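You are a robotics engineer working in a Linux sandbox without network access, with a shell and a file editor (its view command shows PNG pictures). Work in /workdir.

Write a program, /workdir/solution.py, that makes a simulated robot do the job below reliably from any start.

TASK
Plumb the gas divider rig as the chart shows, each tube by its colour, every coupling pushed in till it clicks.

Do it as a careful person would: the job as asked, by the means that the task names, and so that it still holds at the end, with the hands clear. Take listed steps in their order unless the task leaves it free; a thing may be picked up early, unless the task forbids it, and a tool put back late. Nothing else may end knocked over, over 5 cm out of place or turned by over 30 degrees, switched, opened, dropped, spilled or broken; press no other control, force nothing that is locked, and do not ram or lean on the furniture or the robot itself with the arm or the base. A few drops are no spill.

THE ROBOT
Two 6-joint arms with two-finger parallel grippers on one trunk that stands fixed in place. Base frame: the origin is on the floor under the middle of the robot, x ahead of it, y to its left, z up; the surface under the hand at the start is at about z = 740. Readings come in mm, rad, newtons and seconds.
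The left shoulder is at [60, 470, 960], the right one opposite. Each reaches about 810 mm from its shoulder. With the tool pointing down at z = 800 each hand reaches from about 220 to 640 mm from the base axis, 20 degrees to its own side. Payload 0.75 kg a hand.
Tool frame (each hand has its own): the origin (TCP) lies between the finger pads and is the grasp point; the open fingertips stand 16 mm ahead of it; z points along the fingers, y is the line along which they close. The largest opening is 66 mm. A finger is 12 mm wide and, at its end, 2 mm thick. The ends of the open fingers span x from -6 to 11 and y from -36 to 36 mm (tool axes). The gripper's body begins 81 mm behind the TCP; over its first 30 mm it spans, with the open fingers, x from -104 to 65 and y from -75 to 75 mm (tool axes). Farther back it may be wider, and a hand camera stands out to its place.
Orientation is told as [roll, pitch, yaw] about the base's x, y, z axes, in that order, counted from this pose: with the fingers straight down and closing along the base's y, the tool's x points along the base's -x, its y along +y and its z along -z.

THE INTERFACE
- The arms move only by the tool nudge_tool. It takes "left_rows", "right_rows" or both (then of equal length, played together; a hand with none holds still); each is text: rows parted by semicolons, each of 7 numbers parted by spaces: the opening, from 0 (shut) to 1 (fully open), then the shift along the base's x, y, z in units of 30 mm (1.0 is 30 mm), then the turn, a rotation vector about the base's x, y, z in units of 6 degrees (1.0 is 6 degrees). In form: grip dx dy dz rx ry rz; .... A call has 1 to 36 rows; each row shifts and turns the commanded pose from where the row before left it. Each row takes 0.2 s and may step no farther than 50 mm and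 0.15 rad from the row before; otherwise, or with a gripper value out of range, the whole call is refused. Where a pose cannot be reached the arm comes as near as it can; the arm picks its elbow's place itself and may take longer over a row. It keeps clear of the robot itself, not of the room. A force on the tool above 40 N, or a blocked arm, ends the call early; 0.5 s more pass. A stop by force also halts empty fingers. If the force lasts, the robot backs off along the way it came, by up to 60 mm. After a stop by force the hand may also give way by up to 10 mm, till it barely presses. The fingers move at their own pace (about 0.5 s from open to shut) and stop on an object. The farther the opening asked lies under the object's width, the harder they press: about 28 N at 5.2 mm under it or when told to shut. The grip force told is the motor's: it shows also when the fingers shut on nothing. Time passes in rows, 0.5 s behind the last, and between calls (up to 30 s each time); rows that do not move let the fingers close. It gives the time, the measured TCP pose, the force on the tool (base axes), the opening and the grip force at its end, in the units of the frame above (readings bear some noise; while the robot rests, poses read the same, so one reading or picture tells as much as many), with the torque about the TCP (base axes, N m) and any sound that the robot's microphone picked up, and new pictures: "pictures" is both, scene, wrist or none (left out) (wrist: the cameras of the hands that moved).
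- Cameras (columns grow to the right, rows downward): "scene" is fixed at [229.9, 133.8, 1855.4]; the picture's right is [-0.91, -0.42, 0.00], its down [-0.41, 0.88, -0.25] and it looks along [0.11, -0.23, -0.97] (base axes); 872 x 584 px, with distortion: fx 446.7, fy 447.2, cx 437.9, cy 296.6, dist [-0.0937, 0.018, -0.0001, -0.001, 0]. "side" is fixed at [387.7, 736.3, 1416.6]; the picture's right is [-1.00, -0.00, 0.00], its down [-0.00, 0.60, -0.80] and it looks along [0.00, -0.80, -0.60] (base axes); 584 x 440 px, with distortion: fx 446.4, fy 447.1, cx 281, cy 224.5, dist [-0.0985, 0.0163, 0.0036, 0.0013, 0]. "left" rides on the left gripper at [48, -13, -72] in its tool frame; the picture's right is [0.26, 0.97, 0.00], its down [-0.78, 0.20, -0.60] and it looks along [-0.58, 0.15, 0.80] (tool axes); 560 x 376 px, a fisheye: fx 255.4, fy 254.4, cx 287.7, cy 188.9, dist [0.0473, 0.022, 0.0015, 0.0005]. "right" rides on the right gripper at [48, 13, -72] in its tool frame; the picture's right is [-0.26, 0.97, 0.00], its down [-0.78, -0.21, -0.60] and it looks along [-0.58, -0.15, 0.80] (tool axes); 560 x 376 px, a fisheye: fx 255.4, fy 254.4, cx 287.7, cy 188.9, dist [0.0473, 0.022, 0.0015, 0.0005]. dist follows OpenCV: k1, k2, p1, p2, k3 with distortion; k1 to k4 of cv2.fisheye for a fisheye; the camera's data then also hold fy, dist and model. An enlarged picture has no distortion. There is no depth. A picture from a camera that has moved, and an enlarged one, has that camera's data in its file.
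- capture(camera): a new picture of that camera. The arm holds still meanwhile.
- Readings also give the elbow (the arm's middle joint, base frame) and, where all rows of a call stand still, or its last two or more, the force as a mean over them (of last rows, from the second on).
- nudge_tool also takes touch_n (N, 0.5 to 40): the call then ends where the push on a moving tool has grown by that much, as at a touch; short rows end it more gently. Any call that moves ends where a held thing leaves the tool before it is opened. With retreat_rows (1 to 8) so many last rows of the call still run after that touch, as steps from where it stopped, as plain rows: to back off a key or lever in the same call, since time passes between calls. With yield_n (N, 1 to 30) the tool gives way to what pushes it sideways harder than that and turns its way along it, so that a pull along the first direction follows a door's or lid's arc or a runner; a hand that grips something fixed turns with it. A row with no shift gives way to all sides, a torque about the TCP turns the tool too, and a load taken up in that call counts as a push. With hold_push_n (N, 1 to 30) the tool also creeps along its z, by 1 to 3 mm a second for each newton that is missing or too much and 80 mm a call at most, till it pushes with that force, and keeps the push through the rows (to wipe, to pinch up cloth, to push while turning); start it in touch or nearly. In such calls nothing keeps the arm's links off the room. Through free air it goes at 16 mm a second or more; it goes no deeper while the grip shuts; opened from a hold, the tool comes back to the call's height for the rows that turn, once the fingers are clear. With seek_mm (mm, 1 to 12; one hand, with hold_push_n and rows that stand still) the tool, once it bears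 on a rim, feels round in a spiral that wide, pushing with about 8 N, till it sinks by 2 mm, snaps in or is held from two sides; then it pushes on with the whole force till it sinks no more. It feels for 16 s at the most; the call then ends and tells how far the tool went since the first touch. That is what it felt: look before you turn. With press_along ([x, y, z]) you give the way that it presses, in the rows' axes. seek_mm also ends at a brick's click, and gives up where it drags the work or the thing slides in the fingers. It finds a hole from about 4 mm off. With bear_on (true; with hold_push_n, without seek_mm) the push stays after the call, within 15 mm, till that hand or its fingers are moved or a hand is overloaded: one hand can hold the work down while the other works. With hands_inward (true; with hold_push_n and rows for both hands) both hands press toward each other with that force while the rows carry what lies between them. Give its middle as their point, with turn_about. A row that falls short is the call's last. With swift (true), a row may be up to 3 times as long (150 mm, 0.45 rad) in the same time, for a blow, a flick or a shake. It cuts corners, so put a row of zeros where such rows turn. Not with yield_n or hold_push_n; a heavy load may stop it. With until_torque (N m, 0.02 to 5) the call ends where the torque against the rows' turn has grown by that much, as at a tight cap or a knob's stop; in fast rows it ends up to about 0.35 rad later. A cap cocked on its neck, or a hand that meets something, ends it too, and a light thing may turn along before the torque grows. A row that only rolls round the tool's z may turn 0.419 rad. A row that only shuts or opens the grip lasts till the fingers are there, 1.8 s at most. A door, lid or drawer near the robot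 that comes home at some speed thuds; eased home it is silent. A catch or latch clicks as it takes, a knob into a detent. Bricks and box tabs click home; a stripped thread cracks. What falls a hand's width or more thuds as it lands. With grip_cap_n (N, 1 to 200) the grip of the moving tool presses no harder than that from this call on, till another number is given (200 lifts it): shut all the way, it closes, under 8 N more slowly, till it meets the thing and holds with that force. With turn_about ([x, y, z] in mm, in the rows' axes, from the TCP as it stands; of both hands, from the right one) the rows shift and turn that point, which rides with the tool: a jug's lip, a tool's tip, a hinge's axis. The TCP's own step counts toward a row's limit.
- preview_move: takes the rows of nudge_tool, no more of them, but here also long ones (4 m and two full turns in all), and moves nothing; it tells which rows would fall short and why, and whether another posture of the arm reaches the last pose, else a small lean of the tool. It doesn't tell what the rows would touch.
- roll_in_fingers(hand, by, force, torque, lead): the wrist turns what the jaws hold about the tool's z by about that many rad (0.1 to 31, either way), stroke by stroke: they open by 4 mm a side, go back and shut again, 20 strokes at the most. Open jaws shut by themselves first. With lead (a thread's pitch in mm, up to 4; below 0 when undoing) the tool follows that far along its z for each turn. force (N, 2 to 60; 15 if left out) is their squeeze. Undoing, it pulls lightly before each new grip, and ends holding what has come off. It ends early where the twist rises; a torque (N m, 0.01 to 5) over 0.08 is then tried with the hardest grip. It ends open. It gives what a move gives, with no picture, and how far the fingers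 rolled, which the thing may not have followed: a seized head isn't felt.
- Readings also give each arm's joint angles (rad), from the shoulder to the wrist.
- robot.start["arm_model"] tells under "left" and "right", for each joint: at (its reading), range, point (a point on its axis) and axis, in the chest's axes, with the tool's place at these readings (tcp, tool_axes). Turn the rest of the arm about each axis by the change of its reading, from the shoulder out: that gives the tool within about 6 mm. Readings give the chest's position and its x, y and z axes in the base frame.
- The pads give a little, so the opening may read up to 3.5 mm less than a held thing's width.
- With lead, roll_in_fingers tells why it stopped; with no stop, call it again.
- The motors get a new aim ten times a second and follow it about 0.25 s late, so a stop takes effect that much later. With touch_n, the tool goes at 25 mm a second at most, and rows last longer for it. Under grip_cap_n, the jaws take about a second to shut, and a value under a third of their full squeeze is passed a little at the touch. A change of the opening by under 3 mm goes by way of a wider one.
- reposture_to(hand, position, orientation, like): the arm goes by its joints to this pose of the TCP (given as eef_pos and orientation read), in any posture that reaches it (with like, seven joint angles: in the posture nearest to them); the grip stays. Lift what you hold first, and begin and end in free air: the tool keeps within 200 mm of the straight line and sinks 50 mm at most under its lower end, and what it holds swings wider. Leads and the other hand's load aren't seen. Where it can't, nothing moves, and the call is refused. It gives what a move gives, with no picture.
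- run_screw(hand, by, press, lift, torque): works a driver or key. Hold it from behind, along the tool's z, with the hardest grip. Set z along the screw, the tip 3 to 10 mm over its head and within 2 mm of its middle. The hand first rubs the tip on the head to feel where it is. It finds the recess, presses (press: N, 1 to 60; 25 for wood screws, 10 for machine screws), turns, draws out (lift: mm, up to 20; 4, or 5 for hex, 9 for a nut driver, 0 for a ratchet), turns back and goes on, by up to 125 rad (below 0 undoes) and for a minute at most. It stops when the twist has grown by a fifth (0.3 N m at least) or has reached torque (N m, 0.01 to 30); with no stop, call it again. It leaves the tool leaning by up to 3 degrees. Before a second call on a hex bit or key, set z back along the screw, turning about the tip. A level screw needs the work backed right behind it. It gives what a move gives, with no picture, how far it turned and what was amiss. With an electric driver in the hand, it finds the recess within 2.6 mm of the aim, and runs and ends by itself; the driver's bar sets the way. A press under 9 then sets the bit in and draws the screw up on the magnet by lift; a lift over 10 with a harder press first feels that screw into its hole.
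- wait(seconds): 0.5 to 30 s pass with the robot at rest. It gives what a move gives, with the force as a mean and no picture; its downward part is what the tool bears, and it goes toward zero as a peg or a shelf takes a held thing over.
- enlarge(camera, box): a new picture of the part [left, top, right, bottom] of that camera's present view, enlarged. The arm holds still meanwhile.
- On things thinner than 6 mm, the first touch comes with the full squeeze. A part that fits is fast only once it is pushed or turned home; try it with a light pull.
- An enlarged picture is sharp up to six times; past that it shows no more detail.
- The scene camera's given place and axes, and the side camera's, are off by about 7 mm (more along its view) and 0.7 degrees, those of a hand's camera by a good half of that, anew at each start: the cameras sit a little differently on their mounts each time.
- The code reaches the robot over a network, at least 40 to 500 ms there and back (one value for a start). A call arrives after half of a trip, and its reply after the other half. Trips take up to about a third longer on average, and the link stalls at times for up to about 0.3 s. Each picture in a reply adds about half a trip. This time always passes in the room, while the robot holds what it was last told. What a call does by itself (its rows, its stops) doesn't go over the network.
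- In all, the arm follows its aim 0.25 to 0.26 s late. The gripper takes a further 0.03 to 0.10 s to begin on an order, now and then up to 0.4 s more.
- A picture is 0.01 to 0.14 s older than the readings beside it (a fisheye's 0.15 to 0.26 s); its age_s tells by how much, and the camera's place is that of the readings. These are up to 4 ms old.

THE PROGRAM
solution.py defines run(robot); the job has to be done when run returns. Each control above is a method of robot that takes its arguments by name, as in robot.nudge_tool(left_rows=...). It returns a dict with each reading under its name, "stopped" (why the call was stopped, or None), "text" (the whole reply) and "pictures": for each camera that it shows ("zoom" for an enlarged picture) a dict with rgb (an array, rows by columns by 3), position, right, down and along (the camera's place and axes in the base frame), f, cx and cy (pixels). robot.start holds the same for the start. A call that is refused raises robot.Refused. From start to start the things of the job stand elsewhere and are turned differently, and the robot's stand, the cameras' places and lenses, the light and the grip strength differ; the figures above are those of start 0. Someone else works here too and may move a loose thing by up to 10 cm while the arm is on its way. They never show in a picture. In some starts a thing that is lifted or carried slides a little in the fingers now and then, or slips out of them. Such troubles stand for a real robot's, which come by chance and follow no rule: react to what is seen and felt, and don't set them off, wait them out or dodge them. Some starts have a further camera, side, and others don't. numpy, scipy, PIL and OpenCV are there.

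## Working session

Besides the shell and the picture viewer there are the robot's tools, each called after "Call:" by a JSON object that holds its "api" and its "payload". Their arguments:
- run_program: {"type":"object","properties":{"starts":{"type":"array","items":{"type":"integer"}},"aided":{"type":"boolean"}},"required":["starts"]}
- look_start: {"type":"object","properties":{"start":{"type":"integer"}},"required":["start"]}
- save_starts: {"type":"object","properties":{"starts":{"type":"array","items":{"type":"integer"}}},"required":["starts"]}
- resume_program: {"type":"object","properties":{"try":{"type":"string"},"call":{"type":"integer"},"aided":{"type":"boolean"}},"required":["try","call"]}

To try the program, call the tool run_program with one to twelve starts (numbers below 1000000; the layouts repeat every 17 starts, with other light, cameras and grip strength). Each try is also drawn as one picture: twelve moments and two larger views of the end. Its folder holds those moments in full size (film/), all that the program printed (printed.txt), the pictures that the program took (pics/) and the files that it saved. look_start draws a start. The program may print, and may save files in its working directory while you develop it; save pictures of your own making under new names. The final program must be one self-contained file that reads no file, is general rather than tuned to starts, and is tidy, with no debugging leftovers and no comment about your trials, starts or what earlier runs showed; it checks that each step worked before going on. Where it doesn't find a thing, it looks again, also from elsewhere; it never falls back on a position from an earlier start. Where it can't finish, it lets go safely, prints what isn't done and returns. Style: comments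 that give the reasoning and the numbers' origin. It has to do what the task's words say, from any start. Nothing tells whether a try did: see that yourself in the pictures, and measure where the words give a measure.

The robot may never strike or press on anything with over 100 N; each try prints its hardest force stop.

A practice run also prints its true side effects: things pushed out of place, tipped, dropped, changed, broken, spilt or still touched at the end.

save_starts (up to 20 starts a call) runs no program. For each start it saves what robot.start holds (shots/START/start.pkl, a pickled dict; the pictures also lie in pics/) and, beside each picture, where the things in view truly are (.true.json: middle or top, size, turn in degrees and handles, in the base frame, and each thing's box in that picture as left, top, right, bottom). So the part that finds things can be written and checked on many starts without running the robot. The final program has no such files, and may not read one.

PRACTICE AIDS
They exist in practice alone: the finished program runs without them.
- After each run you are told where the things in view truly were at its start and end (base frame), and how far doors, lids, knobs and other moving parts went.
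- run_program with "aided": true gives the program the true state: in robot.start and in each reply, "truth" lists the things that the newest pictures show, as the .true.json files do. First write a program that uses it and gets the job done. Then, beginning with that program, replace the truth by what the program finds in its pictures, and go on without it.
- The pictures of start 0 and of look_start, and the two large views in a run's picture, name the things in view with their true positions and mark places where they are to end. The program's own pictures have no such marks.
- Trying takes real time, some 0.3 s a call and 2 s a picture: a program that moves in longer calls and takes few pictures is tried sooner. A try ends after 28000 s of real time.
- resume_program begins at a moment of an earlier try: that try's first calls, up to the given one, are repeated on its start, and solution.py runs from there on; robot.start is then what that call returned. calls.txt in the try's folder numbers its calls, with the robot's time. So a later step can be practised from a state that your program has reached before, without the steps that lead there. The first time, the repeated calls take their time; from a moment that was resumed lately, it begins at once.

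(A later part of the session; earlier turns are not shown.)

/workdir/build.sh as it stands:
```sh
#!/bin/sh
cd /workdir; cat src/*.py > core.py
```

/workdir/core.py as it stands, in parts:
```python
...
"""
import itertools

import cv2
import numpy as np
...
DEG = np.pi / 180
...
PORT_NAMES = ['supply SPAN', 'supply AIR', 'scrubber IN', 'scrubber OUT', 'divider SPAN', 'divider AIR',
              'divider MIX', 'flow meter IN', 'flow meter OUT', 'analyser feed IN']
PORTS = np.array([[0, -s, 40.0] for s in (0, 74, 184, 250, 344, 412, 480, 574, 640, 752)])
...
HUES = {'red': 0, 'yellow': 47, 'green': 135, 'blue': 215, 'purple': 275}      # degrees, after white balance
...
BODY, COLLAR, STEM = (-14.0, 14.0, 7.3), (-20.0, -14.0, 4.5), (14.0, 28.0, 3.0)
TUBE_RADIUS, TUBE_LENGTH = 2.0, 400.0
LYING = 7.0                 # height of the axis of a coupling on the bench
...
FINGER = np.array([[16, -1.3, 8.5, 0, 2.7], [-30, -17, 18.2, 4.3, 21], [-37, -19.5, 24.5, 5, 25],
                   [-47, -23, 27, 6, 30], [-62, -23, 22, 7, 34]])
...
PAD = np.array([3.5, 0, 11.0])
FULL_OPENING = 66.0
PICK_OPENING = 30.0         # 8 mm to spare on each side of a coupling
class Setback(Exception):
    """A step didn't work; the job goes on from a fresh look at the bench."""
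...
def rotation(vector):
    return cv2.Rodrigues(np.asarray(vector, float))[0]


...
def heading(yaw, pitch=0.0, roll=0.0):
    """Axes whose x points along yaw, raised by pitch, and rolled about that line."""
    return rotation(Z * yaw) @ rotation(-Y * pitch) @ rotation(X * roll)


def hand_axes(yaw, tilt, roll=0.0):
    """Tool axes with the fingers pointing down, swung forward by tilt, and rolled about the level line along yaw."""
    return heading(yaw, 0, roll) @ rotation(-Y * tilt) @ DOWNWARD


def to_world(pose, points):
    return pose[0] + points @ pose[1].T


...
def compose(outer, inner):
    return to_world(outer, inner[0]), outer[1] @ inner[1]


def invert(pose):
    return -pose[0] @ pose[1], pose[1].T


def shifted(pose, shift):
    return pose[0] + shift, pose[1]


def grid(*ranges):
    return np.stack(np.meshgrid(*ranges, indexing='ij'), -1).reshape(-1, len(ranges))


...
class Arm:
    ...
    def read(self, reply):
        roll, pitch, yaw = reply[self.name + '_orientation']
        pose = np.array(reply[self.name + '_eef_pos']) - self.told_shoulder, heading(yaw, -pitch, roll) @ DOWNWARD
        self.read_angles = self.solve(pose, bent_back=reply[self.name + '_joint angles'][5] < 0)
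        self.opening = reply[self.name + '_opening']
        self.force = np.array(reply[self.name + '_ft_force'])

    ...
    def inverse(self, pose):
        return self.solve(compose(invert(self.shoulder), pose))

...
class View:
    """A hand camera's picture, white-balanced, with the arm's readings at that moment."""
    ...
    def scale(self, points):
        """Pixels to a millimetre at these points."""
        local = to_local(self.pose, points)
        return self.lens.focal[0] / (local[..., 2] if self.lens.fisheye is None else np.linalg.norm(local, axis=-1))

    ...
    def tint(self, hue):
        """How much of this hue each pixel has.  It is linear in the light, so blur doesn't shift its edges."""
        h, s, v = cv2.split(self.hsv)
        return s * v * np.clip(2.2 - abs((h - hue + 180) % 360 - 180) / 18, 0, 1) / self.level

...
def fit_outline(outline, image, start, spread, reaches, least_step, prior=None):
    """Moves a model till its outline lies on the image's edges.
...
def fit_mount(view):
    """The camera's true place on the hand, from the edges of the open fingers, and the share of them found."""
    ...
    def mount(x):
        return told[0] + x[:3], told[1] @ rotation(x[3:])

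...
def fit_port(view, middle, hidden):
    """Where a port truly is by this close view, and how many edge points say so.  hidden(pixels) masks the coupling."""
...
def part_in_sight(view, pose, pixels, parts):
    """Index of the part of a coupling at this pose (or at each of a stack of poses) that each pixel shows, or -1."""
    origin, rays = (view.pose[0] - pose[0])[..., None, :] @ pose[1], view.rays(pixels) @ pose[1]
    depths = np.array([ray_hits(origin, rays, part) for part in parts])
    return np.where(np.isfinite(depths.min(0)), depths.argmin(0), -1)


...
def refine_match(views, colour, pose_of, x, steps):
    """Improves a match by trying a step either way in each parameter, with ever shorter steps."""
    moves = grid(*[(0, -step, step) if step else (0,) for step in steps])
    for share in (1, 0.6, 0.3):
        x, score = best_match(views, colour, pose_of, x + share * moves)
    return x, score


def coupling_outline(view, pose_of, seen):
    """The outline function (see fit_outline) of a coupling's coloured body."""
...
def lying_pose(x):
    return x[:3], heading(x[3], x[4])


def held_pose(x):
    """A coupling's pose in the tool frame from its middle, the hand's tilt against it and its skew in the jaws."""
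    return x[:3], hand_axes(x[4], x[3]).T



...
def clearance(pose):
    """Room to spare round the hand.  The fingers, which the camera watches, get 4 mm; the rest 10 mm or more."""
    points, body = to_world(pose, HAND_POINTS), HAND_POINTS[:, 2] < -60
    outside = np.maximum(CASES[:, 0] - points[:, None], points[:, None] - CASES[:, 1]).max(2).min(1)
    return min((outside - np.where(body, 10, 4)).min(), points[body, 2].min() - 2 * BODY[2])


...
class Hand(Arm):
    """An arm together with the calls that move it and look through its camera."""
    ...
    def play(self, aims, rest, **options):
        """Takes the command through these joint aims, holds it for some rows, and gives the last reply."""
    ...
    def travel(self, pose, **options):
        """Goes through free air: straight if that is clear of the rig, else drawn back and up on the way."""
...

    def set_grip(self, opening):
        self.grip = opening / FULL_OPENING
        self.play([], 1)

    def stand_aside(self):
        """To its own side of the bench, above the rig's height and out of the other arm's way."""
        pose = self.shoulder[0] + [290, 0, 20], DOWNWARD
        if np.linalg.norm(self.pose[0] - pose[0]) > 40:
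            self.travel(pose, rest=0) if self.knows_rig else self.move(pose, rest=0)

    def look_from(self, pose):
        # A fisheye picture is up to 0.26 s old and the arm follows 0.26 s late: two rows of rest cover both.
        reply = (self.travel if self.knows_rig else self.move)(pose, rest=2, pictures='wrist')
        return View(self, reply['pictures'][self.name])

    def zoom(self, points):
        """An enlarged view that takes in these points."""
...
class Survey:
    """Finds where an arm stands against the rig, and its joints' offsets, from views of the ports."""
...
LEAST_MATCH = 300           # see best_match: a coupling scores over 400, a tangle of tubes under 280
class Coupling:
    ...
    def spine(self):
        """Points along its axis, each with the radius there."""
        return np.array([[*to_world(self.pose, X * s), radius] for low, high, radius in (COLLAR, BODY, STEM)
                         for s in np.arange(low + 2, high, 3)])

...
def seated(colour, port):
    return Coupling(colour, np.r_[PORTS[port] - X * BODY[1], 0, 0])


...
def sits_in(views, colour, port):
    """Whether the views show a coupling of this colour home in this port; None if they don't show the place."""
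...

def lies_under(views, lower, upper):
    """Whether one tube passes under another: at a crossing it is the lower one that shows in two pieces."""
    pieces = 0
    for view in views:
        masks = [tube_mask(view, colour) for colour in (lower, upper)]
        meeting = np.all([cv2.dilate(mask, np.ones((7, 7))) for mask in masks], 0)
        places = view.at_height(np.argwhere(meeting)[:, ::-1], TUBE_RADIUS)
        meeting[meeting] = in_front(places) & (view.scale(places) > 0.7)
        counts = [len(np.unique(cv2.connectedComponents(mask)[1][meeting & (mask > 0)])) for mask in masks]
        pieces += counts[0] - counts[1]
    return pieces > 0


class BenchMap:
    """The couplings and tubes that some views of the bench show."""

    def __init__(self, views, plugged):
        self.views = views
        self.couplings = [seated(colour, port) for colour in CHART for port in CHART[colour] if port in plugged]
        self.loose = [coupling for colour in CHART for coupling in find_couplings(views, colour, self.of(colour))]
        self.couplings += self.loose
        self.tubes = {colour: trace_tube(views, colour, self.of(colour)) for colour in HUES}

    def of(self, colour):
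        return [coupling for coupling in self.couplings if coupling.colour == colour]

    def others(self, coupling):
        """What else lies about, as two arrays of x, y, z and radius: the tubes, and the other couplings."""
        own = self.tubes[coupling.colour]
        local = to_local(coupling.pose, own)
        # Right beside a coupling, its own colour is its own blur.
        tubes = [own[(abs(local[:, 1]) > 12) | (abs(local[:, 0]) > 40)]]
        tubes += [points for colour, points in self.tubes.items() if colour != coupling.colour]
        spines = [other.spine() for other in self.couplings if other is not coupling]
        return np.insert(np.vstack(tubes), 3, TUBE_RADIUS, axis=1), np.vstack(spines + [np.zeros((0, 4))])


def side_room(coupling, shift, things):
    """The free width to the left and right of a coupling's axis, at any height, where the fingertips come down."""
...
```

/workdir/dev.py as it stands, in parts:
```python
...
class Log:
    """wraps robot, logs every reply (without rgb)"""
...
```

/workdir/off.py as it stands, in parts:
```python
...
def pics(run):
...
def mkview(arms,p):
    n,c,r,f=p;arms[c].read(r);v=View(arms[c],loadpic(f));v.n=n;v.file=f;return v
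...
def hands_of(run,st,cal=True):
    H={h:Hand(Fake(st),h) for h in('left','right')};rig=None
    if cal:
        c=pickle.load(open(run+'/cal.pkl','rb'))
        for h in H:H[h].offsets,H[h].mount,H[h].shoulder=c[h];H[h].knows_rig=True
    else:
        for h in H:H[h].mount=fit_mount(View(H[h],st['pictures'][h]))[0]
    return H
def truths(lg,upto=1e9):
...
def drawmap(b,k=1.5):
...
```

```bash
cd /workdir && python3 - <<'E'
s=open('src/e_bench.py').read()
s=s.replace(s[s.index("def lies_under"):s.index("class BenchMap")],'')
open('src/e_bench.py','w').write(s)
s=open('src/c_motion.py').read()
s=s.replace('''    def set_grip(self, opening):
''','''    def relax(self):
        """Takes the command back to where the arm is, so that it presses on nothing."""
        self.play([self.read_angles], 1)
        self.lead = np.zeros(6)

    def set_grip(self, opening):
''')
open('src/c_motion.py','w').write(s)
s=open('src/a_base.py').read()
s=s.replace("import itertools\n","import itertools\nfrom collections import Counter, namedtuple\n")
open('src/a_base.py','w').write(s)
E
cat > src/f_plan.py <<'E'
# ---------------------------------------------------------------------------------------------------------------
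# Planning

# How the fingers come down round a coupling: how crowded it is there (0 to 3), the pads' shift along its axis, the
# distances of the left and right fingertip from that axis, and their height over the bench.
Jaws = namedtuple('Jaws', 'crowding shift sides height')
# One pick and carry.  held: see held_pose; twist: how far the closing jaws turn the coupling on the bench; goal: the
# coupling's pose at the end, in the port or, if port is None, on the bench.
Move = namedtuple('Move', 'cost hand held twist goal port')


def choose_jaws(bench, coupling):
    things = np.vstack(bench.others(coupling))
    options = []
    for shift in (-2, -7):              # behind the middle, so that the fingers stay off the panel
        room = side_room(coupling, shift, things)
        crowding = np.interp(room.min(), [4, 7, 12, 18], [3, 1.2, 0.4, 0]) - 0.02 * (shift + 2)
        # Each fingertip aims at the middle of its gap.  Where there is no gap, it stays above the tube.
        sides = ((room + BODY[2] - 2) / 2).clip(BODY[2] + 1.5, PICK_OPENING / 2)
        options.append(Jaws(crowding, shift, sides, -1.0 if room.min() > 11 else 3.0))
    return min(options, key=lambda jaws: jaws.crowding)


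def holding(tilt, shift, skew=0.0):
    """The parameters (see held_pose) of a coupling whose axis runs through the pads' middle."""
    return np.r_[PAD - shift * hand_axes(skew, tilt)[0], tilt, skew]


def tool_at(pose, held, twist=0.0):
    """The tool's pose when the coupling that it holds has this pose."""
    return compose((pose[0], rotation(Z * twist) @ pose[1]), invert(held_pose(held)))


def posture_cost(hand, pose, limit):
    strain = hand.strain(hand.inverse(pose))
    return 2 * strain ** 2 if strain < limit and clearance(pose) >= 0 else np.inf


def pick_cost(hand, pose, held, jaws, limit):
    """The cost of the best posture for a pick, and its twist.  Twisting needs room on both sides."""
    twists = (0, -10, 10, -20, 20) if jaws.sides.min() >= PICK_OPENING / 2 else (0,)
    return min((posture_cost(hand, tool_at(pose, held, twist * DEG), limit) + (twist / 30) ** 2, twist * DEG)
               for twist in twists)


def cheapest(moves):
    return min((move for move in moves if np.isfinite(move.cost)), key=lambda move: move.cost, default=None)


def port_moves(hands, port, shift, limit):
    """For each hand and tilt, the best way to stand at a port.

    A stretched arm reads 30 N of mere friction, near its force stop; rolling the hand toward the shoulder bends it.
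    """
    moves = []
    for hand, tilt in itertools.product(hands, range(20, 41, 5)):
        held = holding(tilt * DEG, shift)
        goals = {roll: (PORTS[port] - X * BODY[1], heading(0, 0, -hand.side * roll * DEG)) for roll in range(0, 26, 5)}
        moves.append(cheapest(Move(posture_cost(hand, tool_at(goal, held), limit) + roll / 250 + abs(tilt - 30) / 200,
                                   hand, held, 0.0, goal, port) for roll, goal in goals.items()))
    return [move for move in moves if move]


def direct_move(moves, pose, jaws, limit):
    """The best of these moves for a coupling that lies at this pose, or None."""
    picks = [pick_cost(move.hand, pose, move.held, jaws, limit) for move in moves]
    return cheapest(move._replace(cost=move.cost + cost, twist=twist) for move, (cost, twist) in zip(moves, picks))


def tube_curve(one, other):
    """Roughly how a tube lies between couplings at two poses: the cubic of its length that leaves both straight."""
    t = np.linspace(0, 1, 50)[:, None]
    weights = np.hstack([(1 - t) ** 3, 3 * t * (1 - t) ** 2, 3 * t * t * (1 - t), t ** 3])
    for handle in range(20, 340, 10):
        ends = np.outer([COLLAR[0], COLLAR[0] - handle], X)
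        curve = weights @ np.vstack([to_world(one, ends), to_world(other, ends[::-1])])
        if np.linalg.norm(np.diff(curve, axis=0), axis=1).sum() > TUBE_LENGTH:
            break
    return curve


def in_the_way(bench, coupling, port):
    """The other loose couplings that this one's tube would come to lie over if it were plugged in now."""
    goal, partner = seated(coupling.colour, port).pose, bench.partner(coupling)
    curve = to_world(goal, np.outer(np.arange(-80, 15, 8), X))
    curve = np.vstack([curve, tube_curve(goal, partner.pose)]) if partner else curve
    return [other for other in bench.loose
            if other is not coupling and np.linalg.norm((curve - other.middle)[:, :2], axis=1).min() < 22]


def parking_move(hands, bench, coupling, port, limit):
    """A move to the nearest free place on the bench from where a hand can take the coupling to its port, or None."""
    jaws, partner = choose_jaws(bench, coupling), bench.partner(coupling)
    onward = port_moves(hands, port, -2, limit)
    picks = []
    for hand, tilt, skew in itertools.product(hands, (0, 15, 30, 40), (0, np.pi)):
        held = holding(tilt * DEG, jaws.shift, skew)
        picks.append(direct_move([Move(abs(tilt - 15) / 200 + skew, hand, held, 0.0, None, None)], coupling.pose, jaws, limit))
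    spots = grid(np.arange(-190, -69, 20), np.arange(PORTS[-1, 1] - 60, 70, 10), [LYING], np.array([0, -30, 30, -60, 60]) * DEG, [0])
    # In the way are the other tubes and couplings, and the lanes before all ports but the coupling's own.
    things = [points for colour, points in bench.tubes.items() if colour != coupling.colour]
    things += [other.spine()[:, :3] for other in bench.couplings if other is not coupling]
    things.append(grid(np.arange(-150, 0, 10), np.delete(PORTS[:, 1], port), [0]))
    room = cKDTree(np.vstack(things)[:, :2]).query(spots[:, :2], 2)[0][:, 1]
    costs = np.linalg.norm(spots[:, :3] - coupling.middle, axis=1) / 100 + abs(spots[:, 3]) + (36 - room).clip(0) / 6
    if partner:
        side = 1 if port == CHART[coupling.colour][0] else -1
        costs += (np.linalg.norm(spots[:, :3] - partner.middle, axis=1) - 0.7 * TUBE_LENGTH).clip(0) / 20
        costs += 2 * (side * (spots[:, 1] - partner.middle[1]) < 30)
    for spot in spots[np.argsort(costs)]:
        goal = lying_pose(spot)
        move = cheapest(pick._replace(cost=pick.cost + posture_cost(pick.hand, tool_at(goal, pick.held), limit), goal=goal)
                        for pick in picks if pick)
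        # A coupling that is let go creeps a little, so the next move must be possible with some to spare.
        if move and direct_move(onward, goal, jaws._replace(sides=np.zeros(2)), 0.7 * limit):
            return move
    return None


def plan(hands, bench, plugged, tries):
    """The coupling to move next, the port that it is meant for, and the move."""
    options = []
    for coupling in bench.loose:
        left, right = CHART[coupling.colour]
        jaws, partner = choose_jaws(bench, coupling), bench.partner(coupling)
        for port, other_port, side in ((left, right, 1), (right, left, -1)):
            if port in plugged:
                continue
            move = direct_move(port_moves(hands, port, jaws.shift, 0.55), coupling.pose, jaws, 0.7)
            blockers = in_the_way(bench, coupling, port)
            cost = (move.cost if move else 1.2) + jaws.crowding + 2 * len(blockers) + 0.7 * tries['failed', port]
            if other_port in plugged:
                # A tube that spans far runs nearly taut across the ports in between, so those come first.
                bars = PORTS[left, 1] - PORTS[right, 1] > 0.6 * TUBE_LENGTH and set(range(left + 1, right)) - plugged
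                cost += 20 if bars else -0.5
            elif partner:
                # The left end goes to the left port, and the ends neither cross nor drag each other on the way.
                spread = side * (PORTS[port, 1] - partner.middle[1])
                cost += 5 * (side * (coupling.middle[1] - partner.middle[1]) < 0)
                cost += np.interp(spread, [0, 50, 0.6 * TUBE_LENGTH, TUBE_LENGTH], [3, 0, 0, 2])
            options.append((cost, coupling, port, move, blockers))
    for cost, coupling, port, move, blockers in sorted(options, key=lambda option: option[0])[:5]:  #D
        print('   option %.2f' % cost, coupling.colour, coupling.middle.round(), port, move and (move.hand.name, round(move.cost, 2)), choose_jaws(bench, coupling).crowding.round(2), [b.colour for b in blockers])  #D
    for limit in (0.55, 1.0):
        for _, coupling, port, move, blockers in sorted(options, key=lambda option: option[0]):
            # What lies in the way is put aside first, and a covered coupling is drawn out; each only once.
            for other in blockers + [coupling] * int(choose_jaws(bench, coupling).crowding > 2):
                other_port = min((o for o in options if o[1] is other), key=lambda option: option[0])[2]
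                aside = not tries['parked', other_port] and parking_move(hands, bench, other, other_port, limit)
                if aside:
                    return other, other_port, aside
            if limit == 1.0:
                jaws = choose_jaws(bench, coupling)
                move = direct_move(port_moves(hands, port, jaws.shift, limit), coupling.pose, jaws, limit)
            move = move or parking_move(hands, bench, coupling, port, limit)
            if move:
                return coupling, port, move
    raise Setback('no loose coupling is in sight and in reach')


E
cat > src/g_skills.py <<'E'
# ---------------------------------------------------------------------------------------------------------------
# Handling a coupling

CARRY = 66.0                # a carried coupling passes over the plugged ones, whose tops are at 47 mm
STAND_OFF = 73.0            # and this far from the panels its stem passes behind their collars
HOME = STEM[1] - STEM[0]    # how deep the stem is in the port at the click
EDGE_REACHES = np.array([3, 1.5, 0.8, 0.5])


def fingertip_height(pose, opening):
    return to_world(pose, grid(FINGER[0, 1:3], [-opening / 2, opening / 2], FINGER[0, :1]))[:, 2].min()


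def lower(hand, pose, heights):
    """Comes down on a pose in stages, each of which makes up for what the one before fell short."""
    for height in heights:
        hand.move(shifted(pose, Z * height), pace=15)
    for _ in range(3):
        hand.move(pose, pace=8, touching=True)
        miss = hand.pose[0] - pose[0]
        if np.linalg.norm(miss[:2]) < 3.5 and miss[2] < 1.8:
            return


def pick(hand, coupling, move, jaws):
    """Checks from close by where the coupling lies, and shuts the fingers on its body."""
    def grasp_pose(x):
        pose = lying_pose(x)
        tool = tool_at(shifted(pose, pose[1][:, 1] * (jaws.sides[0] - jaws.sides[1]) / 2), move.held, move.twist)
        rise = jaws.height - fingertip_height(tool, jaws.sides.sum())
        return shifted(tool, Z * (rise if x[2] < LYING + 4 else max(rise, -2)))

    hand.grip = jaws.sides.sum() / FULL_OPENING
    tool = grasp_pose(coupling.x)
    hand.travel(shifted(tool, 15 * tool[1][:, 0] * [1, 1, 0] + Z * (CARRY - LYING)), rest=2)
    view = hand.zoom(coupling.middle + grid([-42, 42], [-42, 42], [0]))
    x, score = refine_match([view], coupling.colour, lying_pose, coupling.x, [3, 3, 0, 6 * DEG, 0])
    if score < LEAST_MATCH:
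        raise Setback('the %s coupling no longer lies where it was seen' % coupling.colour)
    x, found = fit_outline(coupling_outline(view, lying_pose, view.seen), view.tint(HUES[coupling.colour]), x,
                           np.array([5, 5, 1.5, 8 * DEG, 3 * DEG]), view.scale(x[:3]) * EDGE_REACHES, 0.04)
    print('  lying', x[:3].round(1), (x[3:] / DEG).round(1), 'moved', (x - coupling.x)[:3].round(1), round(score), found.mean().round(2))  #D
    if found.mean() < 0.4:
        raise Setback("the %s coupling's outline isn't clear" % coupling.colour)
    lower(hand, grasp_pose(x), (22, 9))
    hand.set_grip(0)
    print('  closed', hand.opening)  #D
    # The body is 14.6 mm thick and the pads give by 1 to 3.5 mm; more means that a tube is caught too.
    if not 2 * BODY[2] - 3.5 < hand.opening < 2 * BODY[2]:
        width = hand.opening
        hand.set_grip(jaws.sides.sum())
        raise Setback('the fingers shut to %.1f mm on the %s coupling' % (width, coupling.colour))


def lift(hand, held, height):
    """Draws the held coupling back from the panels, out of a port if need be, and raises it."""
    middle = to_world(hand.pose, held[:3])
    back, up = X * min(0, -STAND_OFF - middle[0]), Z * max(5, height - middle[2])
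    hand.move(shifted(hand.pose, 0.7 * back + 0.3 * up * (middle[2] < 20)), shifted(hand.pose, back + up), pace=20, rest=0)


def let_go(hand, opening=PICK_OPENING):
    """Opens the fingers and draws them up and back, along themselves and then straight up."""
    hand.relax()
    hand.set_grip(max(opening, hand.opening))
    pose = hand.pose
    away = Z * 10 - 20 * pose[1][:, 2]
    hand.move(shifted(pose, away), shifted(pose, 1.5 * away + Z * max(10, 40 - pose[0][2])), pace=20, rest=0)


def park(hand, move):
    """Lays the held coupling down at the move's goal.  On a short way it stays low, to slip out from under tubes."""
    pose = tool_at(move.goal, move.held)
    height = CARRY if np.linalg.norm(pose[0] - hand.pose[0]) > 60 else LYING + 10
    lift(hand, move.held, height)
    hand.travel(shifted(pose, Z * (height - LYING)))
    lower(hand, pose, (10,))
    let_go(hand, 24)


def sight(hand, colour, held, port):
    """Measures in one enlarged picture how the coupling sits in the fingers and where the port is."""
    around = to_world(compose(hand.pose, held_pose(held)), grid([-26, 28], [-11, 11], [-11, 11]))
    view = hand.zoom(np.vstack([around, port + grid([0], [-19, 19], [-19, 19])]))

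    def pose_of(x):
        return compose(view.tool, held_pose(x))

    start, score = refine_match([view], colour, pose_of, held, [3, 0, 3, 8 * DEG, 0])
    outline = coupling_outline(view, pose_of, np.ones_like(view.seen))
    fits = [fit_outline(outline, view.tint(HUES[colour]), x, np.array([4, 0.4, 3, 8 * DEG, 1.5 * DEG]),
                        view.scale(pose_of(x)[0]) * EDGE_REACHES, 0.04, x * [1, 0, 1, 1, 0]) for x in (held, start)]
    held, found = max(fits, key=lambda fit: fit[1].mean())
    print('  held', [(f[0][:3].round(1), (f[0][3:] / DEG).round(1), f[1].mean().round(2)) for f in fits], start[:3].round(1), round(start[3] / DEG), round(score))  #D
    if found.mean() < 0.4:
        raise Setback("the %s coupling doesn't show properly in the fingers" % colour)
    parts = [(COLLAR[0], BODY[1] + 0.5, BODY[2] + 0.2), (STEM[0], STEM[1] + 0.5, STEM[2] + 0.5)]
    middle, count = fit_port(view, port, lambda pixels: part_in_sight(view, pose_of(held), pixels, parts) >= 0)
    print('  port', (middle - port).round(1), count)  #D
    return held, middle if count >= 15 else None


def plug(hand, colour, move):
    """Aims the held coupling at its port and pushes it in till it clicks."""
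    held, port = move.held, PORTS[move.port]

    def at(depth):
        return tool_at((port + X * (depth - STEM[1]), move.goal[1]), held)

    def tip():
        return to_world(compose(hand.pose, held_pose(held)), X * STEM[1]) - port

    lift(hand, held, CARRY)
    hand.travel(shifted(at(STEM[1] - STAND_OFF), Z * (CARRY - port[2])), rest=0)
    for _ in range(3):
        seen = False
        for gap in (24, 13):
            hand.move(at(-gap), pace=15, rest=2)
            held, middle = sight(hand, colour, held, PORTS[move.port])
            if middle is not None:
                port, seen = middle, True
            if clearance(at(HOME)) < -4.5 or hand.strain(hand.inverse(at(HOME))) > 1.1:
                raise Setback('the %s coupling has slid too far in the fingers' % colour)
        if not seen:
            continue
        for gap in (6, 4, 3):
            hand.move(at(-gap), pace=8)
            print('  tip', tip().round(1))  #D
            if np.linalg.norm(tip()[1:]) < 1.8:
                break
        hand.clicked = False
        try:
            # The seal and the latch take about 12 N, for which the soft arm's command must lead by about 9 mm.
            for depth in (9, HOME + 5, HOME + 9, HOME + 13, HOME + 17):
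                hand.move(at(depth), pace=4, touching=True)
                print('  push', depth, tip().round(1), hand.clicked)  #D
                if hand.clicked or tip()[0] < 3:
                    break
                port = port + tip() * [0, 0.5, 0.5]
        except Setback as setback:
            print('While pushing,', setback)
        hand.relax()
        if hand.clicked:
            print('  home', tip().round(1))  #D
            return let_go(hand)
    hand.move(at(-24), pace=10)
    raise Setback("the %s coupling doesn't click in %s" % (colour, PORT_NAMES[move.port]))


def free_hand(hand):
    """After a setback: lays down what the hand still holds, and brings it up from the bench."""
    if hand.grip == 0 and hand.opening > 2 * TUBE_RADIUS - 2:
        pose = shifted(hand.pose, X * min(0, -STAND_OFF - hand.pose[0][0]))
        try:
            hand.move(pose, pace=10)
            lower(hand, shifted(pose, Z * (2 - fingertip_height(pose, hand.opening))), (12,))
        except Setback as setback:
            print('While laying down,', setback)
    if hand.pose[0][2] < CARRY - 10 or hand.grip == 0:
        let_go(hand, 24)


E
cat > src/h_job.py <<'E'
# ---------------------------------------------------------------------------------------------------------------
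# The job

class Job:
    # Where the hands look down from: 130 mm apart and staggered, so that each spot shows in two or three views from
    # different sides.  The second row, nearer the robot, is for when a coupling isn't found.
    STATIONS = [(-80 - 75 * (k % 2), 60 - 130 * k) for k in range(8)]
    SECOND_ROW = [(-260 + 50 * (k % 2), 125 - 130 * k) for k in range(9)]

    def __init__(self, robot):
        self.robot = robot
        self.hands = [Hand(robot, name) for name in ('left', 'right')]
        self.active = self.hands[0]
        self.views = {}                 # by station, as long as nothing near it has been moved
        self.plugged = set()
        self.tries = Counter()

    def use(self, hand):
        self.hands[hand is self.hands[0]].stand_aside()
        self.active = hand
        return hand

    def calibrate(self):
        for hand in self.hands:
            hand.mount, found = fit_mount(View(hand, self.robot.start['pictures'][hand.name]))
            print('mount', hand.mount[0].round(1), found)  #D
        for hand in self.hands:
            Survey(self.use(hand)).run()
            self.look([station for station in self.STATIONS if self.hand_for(station) is hand])
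        import pickle; pickle.dump({h.name: (h.offsets, h.mount, h.shoulder) for h in self.hands}, open('cal.pkl', 'wb'))  #D

    def hand_for(self, station):
        return min(self.hands, key=lambda hand: abs(self.hands[0].shoulder[0][1] - self.hands[0].told_shoulder[1]
                                                    + hand.told_shoulder[1] - station[1]))

    def look(self, stations):
        """Takes the views that are missing from these stations."""
        for hand in sorted(self.hands, key=lambda hand: hand is not self.active):
            own = sorted((s for s in stations if s not in self.views and self.hand_for(s) is hand), key=lambda s: s[1])
            if own and hand.pose[0][1] > (own[0][1] + own[-1][1]) / 2:
                own.reverse()
            for station in own:
                # Far from its shoulder the hand leans, to keep the elbow bent.
                poses = [(np.r_[station, 160], hand_axes(-hand.side * 15 * DEG, tilt * DEG, -hand.side * roll * DEG))
                         for tilt, roll in ((8, 0), (8, 10), (10, 20), (15, 30), (25, 35))]
                pose = min(poses, key=lambda pose: max(0.5, hand.strain(hand.inverse(pose))))
                if hand.strain(hand.inverse(pose)) < 1:
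                    self.views[station] = self.use(hand).look_from(pose)

    def map_bench(self):
        """Maps the bench.  If a coupling is missing, it looks again everywhere, and then from other places too."""
        for attempt in range(3):
            if attempt == 1:
                self.views.clear()
            self.look(self.STATIONS + self.SECOND_ROW * (attempt == 2))
            views = list(self.views.values())
            for colour, port in ((colour, port) for colour in CHART for port in CHART[colour] if port in self.plugged):
                if sits_in(views, colour, port) is False:
                    print('The %s coupling is not seen in %s any more.' % (colour, PORT_NAMES[port]))
            bench = BenchMap(views, self.plugged)
            if len(bench.couplings) == len(PORTS):
                break
        import off; cv2.imwrite('map%03d.png' % self.robot.n, off.drawmap(bench, 1.0))  #D
        return bench

    def step(self):
        """Moves one coupling: into its port, or to a better place on the bench."""
        bench = self.map_bench()
        coupling, port, move = plan(self.hands, bench, self.plugged, self.tries)
        jaws = choose_jaws(bench, coupling)
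        print('STEP', self.robot.n, coupling.colour, coupling.middle.round(), round(coupling.x[3] / DEG), '->', port, 'park %s %d' % (move.goal[0].round(), np.arctan2(move.goal[1][1, 0], move.goal[1][0, 0]) / DEG) if move.port is None else '', move.hand.name, (move.held[3:] / DEG).round(), round(move.twist / DEG), round(move.cost, 2), jaws.shift, jaws.sides.round(1), jaws.height, flush=True)  #D
        swept = [move.goal[0][1]] + [end.middle[1] for end in bench.of(coupling.colour)]
        self.views = {station: view for station, view in self.views.items()
                      if not min(swept) - 200 < station[1] < max(swept) + 200}
        hand = self.use(move.hand)
        try:
            pick(hand, coupling, move, jaws)
            if move.port is None:
                park(hand, move)
                self.tries['parked', port] += 1
            else:
                plug(hand, coupling.colour, move)
                self.plugged.add(port)
                print('The %s tube has clicked into %s.' % (coupling.colour, PORT_NAMES[port]))
        except Setback:
            self.tries['failed', port] += 1
            raise

    def run(self):
        self.calibrate()
        for _ in range(30):
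            if len(self.plugged) == len(PORTS):
                break
            try:
                self.step()
            except Setback as setback:
                print('Setback:', setback)
                self.tries['setbacks'] += 1
                free_hand(self.active)
                if self.tries['setbacks'] > 5:
                    break
        self.map_bench()
        for hand in self.hands:
            hand.stand_aside()


def run(robot):
    import sys; sys.path.insert(0, '/workdir'); from dev import Log; out = sys.stdout; sys.stdout = open('dbg.txt', 'w', buffering=1); np.set_printoptions(suppress=True, linewidth=250, legacy='1.25'); robot = Log(robot)  #D
    job = Job(robot)
    job.run()
    print(sorted(job.plugged), dict(job.tries), file=out)  #D
E
./build.sh; cp core.py solution.py; python3 -c "import numpy; print(numpy.__version__)"
cat > t10.py <<'E'
from off import *
import time
for s in (1,10,11,12,13):
    run='runs/009_start%d'%s
    st,lg,P=pics(run);H=hands_of(run,st);T=truths(lg)
    V=[mkview(H,p) for p in P if p[0]>0];V=[v for v in V if abs(v.tool[0][2]-160)<12 and abs(v.tool[0][0]+145)>22 and v.tool[1][0,2]<.2]
    b=BenchMap(V,());t=time.time();c,p,m=plan(list(H.values()),b,set(),Counter());print(s,c.colour,c.middle,p,m.hand.name,m.goal[0],m.port,time.time()-t)
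    c=min(b.of('red'),key=lambda c:c.middle[1]);t=time.time();m=parking_move(list(H.values()),b,c,4,.55);print('park',m.goal[0],m.held,time.time()-t)
E
python3 t10.py | grep -v spot
```

```text
2.3.5Traceback (most recent call last):
  File "/workdir/t10.py", line 7, in <module>
    b=BenchMap(V,());t=time.time();c,p,m=plan(list(H.values()),b,set(),Counter());print(s,c.colour,c.middle,p,m.hand.name,m.goal[0],m.port,time.time()-t)
                                         ~~~~^^^^^^^^^^^^^^^^^^^^^^^^^^^^^^^^^^^^
  File "/workdir/core.py", line 1090, in plan
    jaws, partner = choose_jaws(bench, coupling), bench.partner(coupling)
                                                  ^^^^^^^^^^^^^
AttributeError: 'BenchMap' object has no attribute 'partner'
```

```bash
cd /workdir && python3 - <<'E'
s=open('src/e_bench.py').read()
s=s.replace('''    def others(self, coupling):''','''    def partner(self, coupling):
        return next((other for other in self.of(coupling.colour) if other is not coupling), None)

    def others(self, coupling):''')
open('src/e_bench.py','w').write(s)
E
./build.sh; cp core.py solution.py; python3 t10.py | grep -v spot
```

```text
   option 2.00 yellow [-157. -205.    7.] 1 ('left', 0.0) 0.0 ['yellow']
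   option 2.00 red [-164.    4.    7.] 0 ('left', np.float64(0.0)) 0.0 ['red']
   option 3.41 blue [-112. -471.    7.] 3 ('right', np.float64(0.65)) 0.0 ['blue']
   option 4.58 purple [-112. -592.    7.] 9 ('right', np.float64(0.58)) 0.0 ['green', 'purple']
   option 5.22 blue [ -99. -551.    7.] 5 ('right', np.float64(0.22)) 0.0 ['blue']
1 yellow [-136.97 -283.28    7.  ] 2 right [-130. -292.    7.] None 0.47814440727233887
park [-190. -172.    7.] [ 1.57  0.   11.52  0.26  0.  ] 0.5961272716522217
   option 2.03 green [-135. -544.    9.] 6 ('right', np.float64(0.03)) 0.0 ['green']
   option 2.05 red [-72.  11.   9.] 0 ('left', 0.05) 0.0 ['red']
   option 3.20 purple [ -30. -642.    9.] 9 None 0.0 ['purple']
   option 4.03 yellow [ -85. -190.    7.] 1 ('left', np.float64(0.03)) 0.0 ['yellow', 'red']
   option 4.24 blue [ -50. -323.    7.] 3 ('left', np.float64(0.24)) 0.0 ['yellow', 'blue']
10 green [-145.62 -640.34    7.  ] 7 right [-170. -612.    7.] None 0.5367627143859863
park [ -70. -112.    7.] [ 1.57  0.   11.52  0.26  0.  ] 0.05026865005493164
   option 2.09 blue [-112. -433.    7.] 5 ('right', np.float64(0.09)) 0.0 ['blue']
   option 2.21 purple [ -83. -596.    7.] 9 ('right', 0.21) 0.0 ['purple']
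   option 2.75 green [ -62. -715.    7.] 6 ('right', 0.0) 0.0 ['green']
   option 3.27 red [-139. -139.    7.] 0 ('left', 0.03) 1.25 ['red']
   option 3.88 red [-148. -219.    7.] 4 None 0.68 ['red']
11 blue [-121.54 -355.96    7.  ] 3 right [-170. -372.    7.] None 0.5689234733581543
park [-170. -282.    7.] [ 1.77  0.   12.    0.52  0.  ] 0.04481816291809082
   option 2.16 red [-92. -59.   7.] 0 ('left', 0.16) 0.0 ['red']
   option 4.03 blue [ -77. -261.    7.] 3 ('left', 0.03) 0.0 ['yellow', 'blue']
   option 4.06 yellow [-108. -190.    7.] 1 ('left', np.float64(0.06)) 0.0 ['yellow', 'red']
   option 4.52 green [ -37. -648.    7.] 6 ('right', np.float64(0.47)) 0.0 ['green', 'purple']
   option 5.10 yellow [-143. -256.    7.] 2 ('left', np.float64(0.1)) 0.0 ['yellow']
12 red [ -96.56 -136.08    7.  ] 4 left [-110. -122.    7.] None 0.49813103675842285
park [-110. -122.    7.] [ 1.57  0.   11.52  0.26  0.  ] 0.04274320602416992
   option 2.02 red [-185. -125.    7.] 0 ('left', 0.03) 0.0 ['red']
   option 2.02 green [ -57. -610.    7.] 6 ('right', 0.03) 0.0 ['green']
   option 2.05 purple [-122. -613.    7.] 9 ('right', 0.05) 0.0 ['purple']
   option 2.39 blue [ -54. -446.    7.] 5 ('right', np.float64(0.01)) 0.0 ['blue']
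   option 2.58 red [-156. -200.    7.] 4 ('right', np.float64(0.48)) 0.1 ['red']
13 red [-156.25 -200.21    7.  ] 4 left [-190. -242.    7.] None 0.40418028831481934
park [-190. -242.    7.] [-3.26  0.   12.81  0.26  0.  ] 0.0371243953704834
```

```bash
cd /workdir && python3 - <<'E'
s=open('src/f_plan.py').read()
a=s.index("    curve = to_world(goal, np.outer");b=s.index("def parking_move")
s=s[:a]+'''    lane = to_world(goal, np.outer(np.arange(-80, 15, 8), X))
    curve = np.vstack([lane, tube_curve(goal, partner.pose)]) if partner else lane
    return [other for other in bench.loose if other is not coupling
            and np.linalg.norm(((lane if other is partner else curve) - other.middle)[:, :2], axis=1).min() < 22]


'''+s[b:]
open('src/f_plan.py','w').write(s)
E
./build.sh; cp core.py solution.py; python3 t10.py | grep -v spot | sed 's/np.float64//'; python3 - <<'E'
from core import *
for sh in (-2,-7):
  for y in (-37,-217,-410,-620):
    print(sh,y,[round(clearance(tool_at(lying_pose(np.array([-29,y,7,0,0.])),holding(t*DEG,sh)))) for t in range(0,61,5)])
print([round(fingertip_height(tool_at(lying_pose(np.array([-29,y,7,0,0.])),holding(t*DEG,sh)),20),1) for t in range(0,61,5)])
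E
```

```text
   option 0.00 yellow [-157. -205.    7.] 1 ('left', 0.0) 0.0 []
   option 0.00 red [-164.    4.    7.] 0 ('left', (0.0)) 0.0 []
   option 1.41 blue [-112. -471.    7.] 3 ('right', (0.65)) 0.0 []
   option 2.58 purple [-112. -592.    7.] 9 ('right', (0.58)) 0.0 ['green']
   option 3.22 blue [ -99. -551.    7.] 5 ('right', (0.22)) 0.0 []
1 yellow [-157.   -205.09    7.  ] 1 left [-14. -74.  40.] 1 0.49358606338500977
park [-190. -172.    7.] [ 1.57  0.   11.52  0.26  0.  ] 0.7078039646148682
   option 0.03 green [-135. -544.    9.] 6 ('right', (0.03)) 0.0 []
   option 0.05 red [-72.  11.   9.] 0 ('left', 0.05) 0.0 []
   option 1.20 purple [ -30. -642.    9.] 9 None 0.0 []
   option 2.03 yellow [ -85. -190.    7.] 1 ('left', (0.03)) 0.0 ['red']
   option 2.24 blue [ -50. -323.    7.] 3 ('left', (0.24)) 0.0 ['yellow']
10 green [-134.5  -544.03    9.  ] 6 right [ -14. -480.   40.] 6 0.4589812755584717
park [ -70. -112.    7.] [ 1.57  0.   11.52  0.26  0.  ] 0.04623293876647949
   option 0.09 blue [-112. -433.    7.] 5 ('right', (0.09)) 0.0 []
   option 0.21 purple [ -83. -596.    7.] 9 ('right', 0.21) 0.0 []
   option 0.75 green [ -62. -715.    7.] 6 ('right', 0.0) 0.0 []
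   option 1.27 red [-139. -139.    7.] 0 ('left', 0.03) 1.25 []
   option 1.88 red [-148. -219.    7.] 4 None 0.68 []
11 blue [-111.52 -432.7     7.  ] 5 right [ -14. -412.   40.] 5 0.6530940532684326
park [-170. -282.    7.] [ 1.77  0.   12.    0.52  0.  ] 0.0488734245300293
   option 0.16 red [-92. -59.   7.] 0 ('left', 0.16) 0.0 []
   option 2.02 blue [ -77. -261.    7.] 3 ('left', 0.03) 0.0 ['yellow']
   option 2.06 yellow [-108. -190.    7.] 1 ('left', (0.06)) 0.0 ['red']
   option 2.52 green [ -37. -648.    7.] 6 ('right', (0.47)) 0.0 ['purple']
   option 3.12 green [ -59. -724.    7.] 7 ('right', (0.12)) 0.0 []
12 red [-92.03 -59.2    7.  ] 0 left [-14.   0.  40.] 0 0.7476086616516113
park [-110. -122.    7.] [ 1.57  0.   11.52  0.26  0.  ] 0.07446455955505371
   option 0.03 red [-185. -125.    7.] 0 ('left', 0.03) 0.0 []
   option 0.03 green [ -57. -610.    7.] 6 ('right', 0.03) 0.0 []
   option 0.05 purple [-122. -613.    7.] 9 ('right', 0.05) 0.0 []
   option 0.39 blue [ -54. -446.    7.] 5 ('right', (0.01)) 0.0 []
   option 0.58 red [-156. -200.    7.] 4 ('right', (0.48)) 0.1 []
13 red [-184.57 -125.45    7.  ] 0 left [-14.   0.  40.] 0 0.42612361907958984
park [-190. -242.    7.] [-3.26  0.   12.81  0.26  0.  ] 0.041736602783203125
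-2 -37 [-11, -8, -5, 3, 12, 20, 20, 17, 9, 1, -8, -16, -24]
-2 -217 [-25, -25, -25, -25, -25, -25, -17, -4, 9, 1, -8, -16, -24]
-2 -410 [-37, -30, -23, -18, -13, -10, -2, 3, 9, 1, -8, -16, -24]
-2 -620 [-46, -50, -43, -36, -28, -23, -16, -8, -2, 1, -8, -16, -24]
-7 -37 [-11, -8, -1, 8, 17, 25, 25, 17, 9, 1, -8, -16, -24]
-7 -217 [-25, -25, -25, -25, -25, -25, -12, 1, 9, 1, -8, -16, -24]
-7 -410 [-37, -30, -23, -18, -13, -9, 1, 3, 9, 1, -8, -16, -24]
-7 -620 [-48, -50, -42, -34, -28, -23, -11, -8, 3, 1, -8, -16, -24]
[np.float64(2.0), np.float64(1.6), np.float64(1.2), np.float64(0.9), np.float64(0.6), np.float64(0.4), np.float64(0.2), np.float64(0.0), np.float64(-0.0), np.float64(-0.1), np.float64(-0.0), np.float64(0.0), np.float64(0.2)]
```

```bash
cd /workdir && sed -i 's/range(20, 41, 5)/range(20, 46, 5)/; s/(0, 15, 30, 40), (0, np.pi)/(0, 15, 30, 45), (0, np.pi)/' src/f_plan.py && ./build.sh && cp core.py solution.py
```

```text
(no output)
```

Call:
{"api": "run_program", "payload": {"starts": [0], "aided": true}}

```text
start 0: the program ran to its end; ended at 550 s after 293 calls; force stops 11, the hardest at 40 N; side effects: none; picture: runs/010_start0/film.png
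truly, at the start (base frame, mm): yellow tube middle [294.0, 86.0, 744.0]; yellow coupling middle [407.0, 167.0, 747.0], turned -69.0 degrees; yellow coupling middle [435.0, 91.0, 747.0], turned -74.0 degrees; red tube middle [271.0, 234.0, 743.0]; red coupling middle [393.0, 302.0, 747.0], turned -78.0 degrees; red coupling middle [410.0, 223.0, 747.0], turned -78.0 degrees; blue tube middle [328.0, -10.0, 743.0]; blue coupling middle [467.0, -3.0, 747.0], turned -102.0 degrees; blue coupling middle [448.0, -81.0, 747.0], turned -104.0 degrees; green tube middle [353.0, -384.0, 743.0]; green coupling middle [492.0, -402.0, 747.0], turned -114.0 degrees; green coupling middle [459.0, -476.0, 747.0], turned -114.0 degrees; purple tube middle [326.0, -203.0, 743.0]; purple coupling middle [450.0, -139.0, 747.0], turned -79.0 degrees; purple coupling middle [465.0, -217.0, 747.0], turned -79.0 degrees
truly, at the end (base frame, mm): yellow tube middle [294.0, 86.0, 744.0]; yellow coupling middle [407.0, 167.0, 747.0], turned -69.0 degrees; yellow coupling middle [435.0, 91.0, 747.0], turned -74.0 degrees; red tube middle [332.0, 332.0, 743.0]; red coupling middle [490.0, 330.0, 747.0], turned -99.0 degrees; red coupling middle [413.0, 219.0, 747.0], turned -113.0 degrees; blue tube middle [350.0, -45.0, 743.0]; blue coupling middle [469.0, -3.0, 747.0], turned -103.0 degrees; blue coupling middle [495.0, -75.0, 747.0], turned -87.0 degrees; green tube middle [370.0, -226.0, 744.0]; green coupling middle [497.0, -144.0, 747.0], turned -65.0 degrees; green coupling middle [501.0, -241.0, 747.0], turned -80.0 degrees; purple tube middle [326.0, -203.0, 743.0]; purple coupling middle [450.0, -139.0, 747.0], turned -79.0 degrees; purple coupling middle [465.0, -217.0, 747.0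], turned -79.0 degrees; peg board middle [428.0, 830.0, 750.0], turned -90.0 degrees
[] {('failed', 0): 2, 'setbacks': 6, ('failed', 5): 2, ('failed', 6): 1, ('failed', 7): 1}
```

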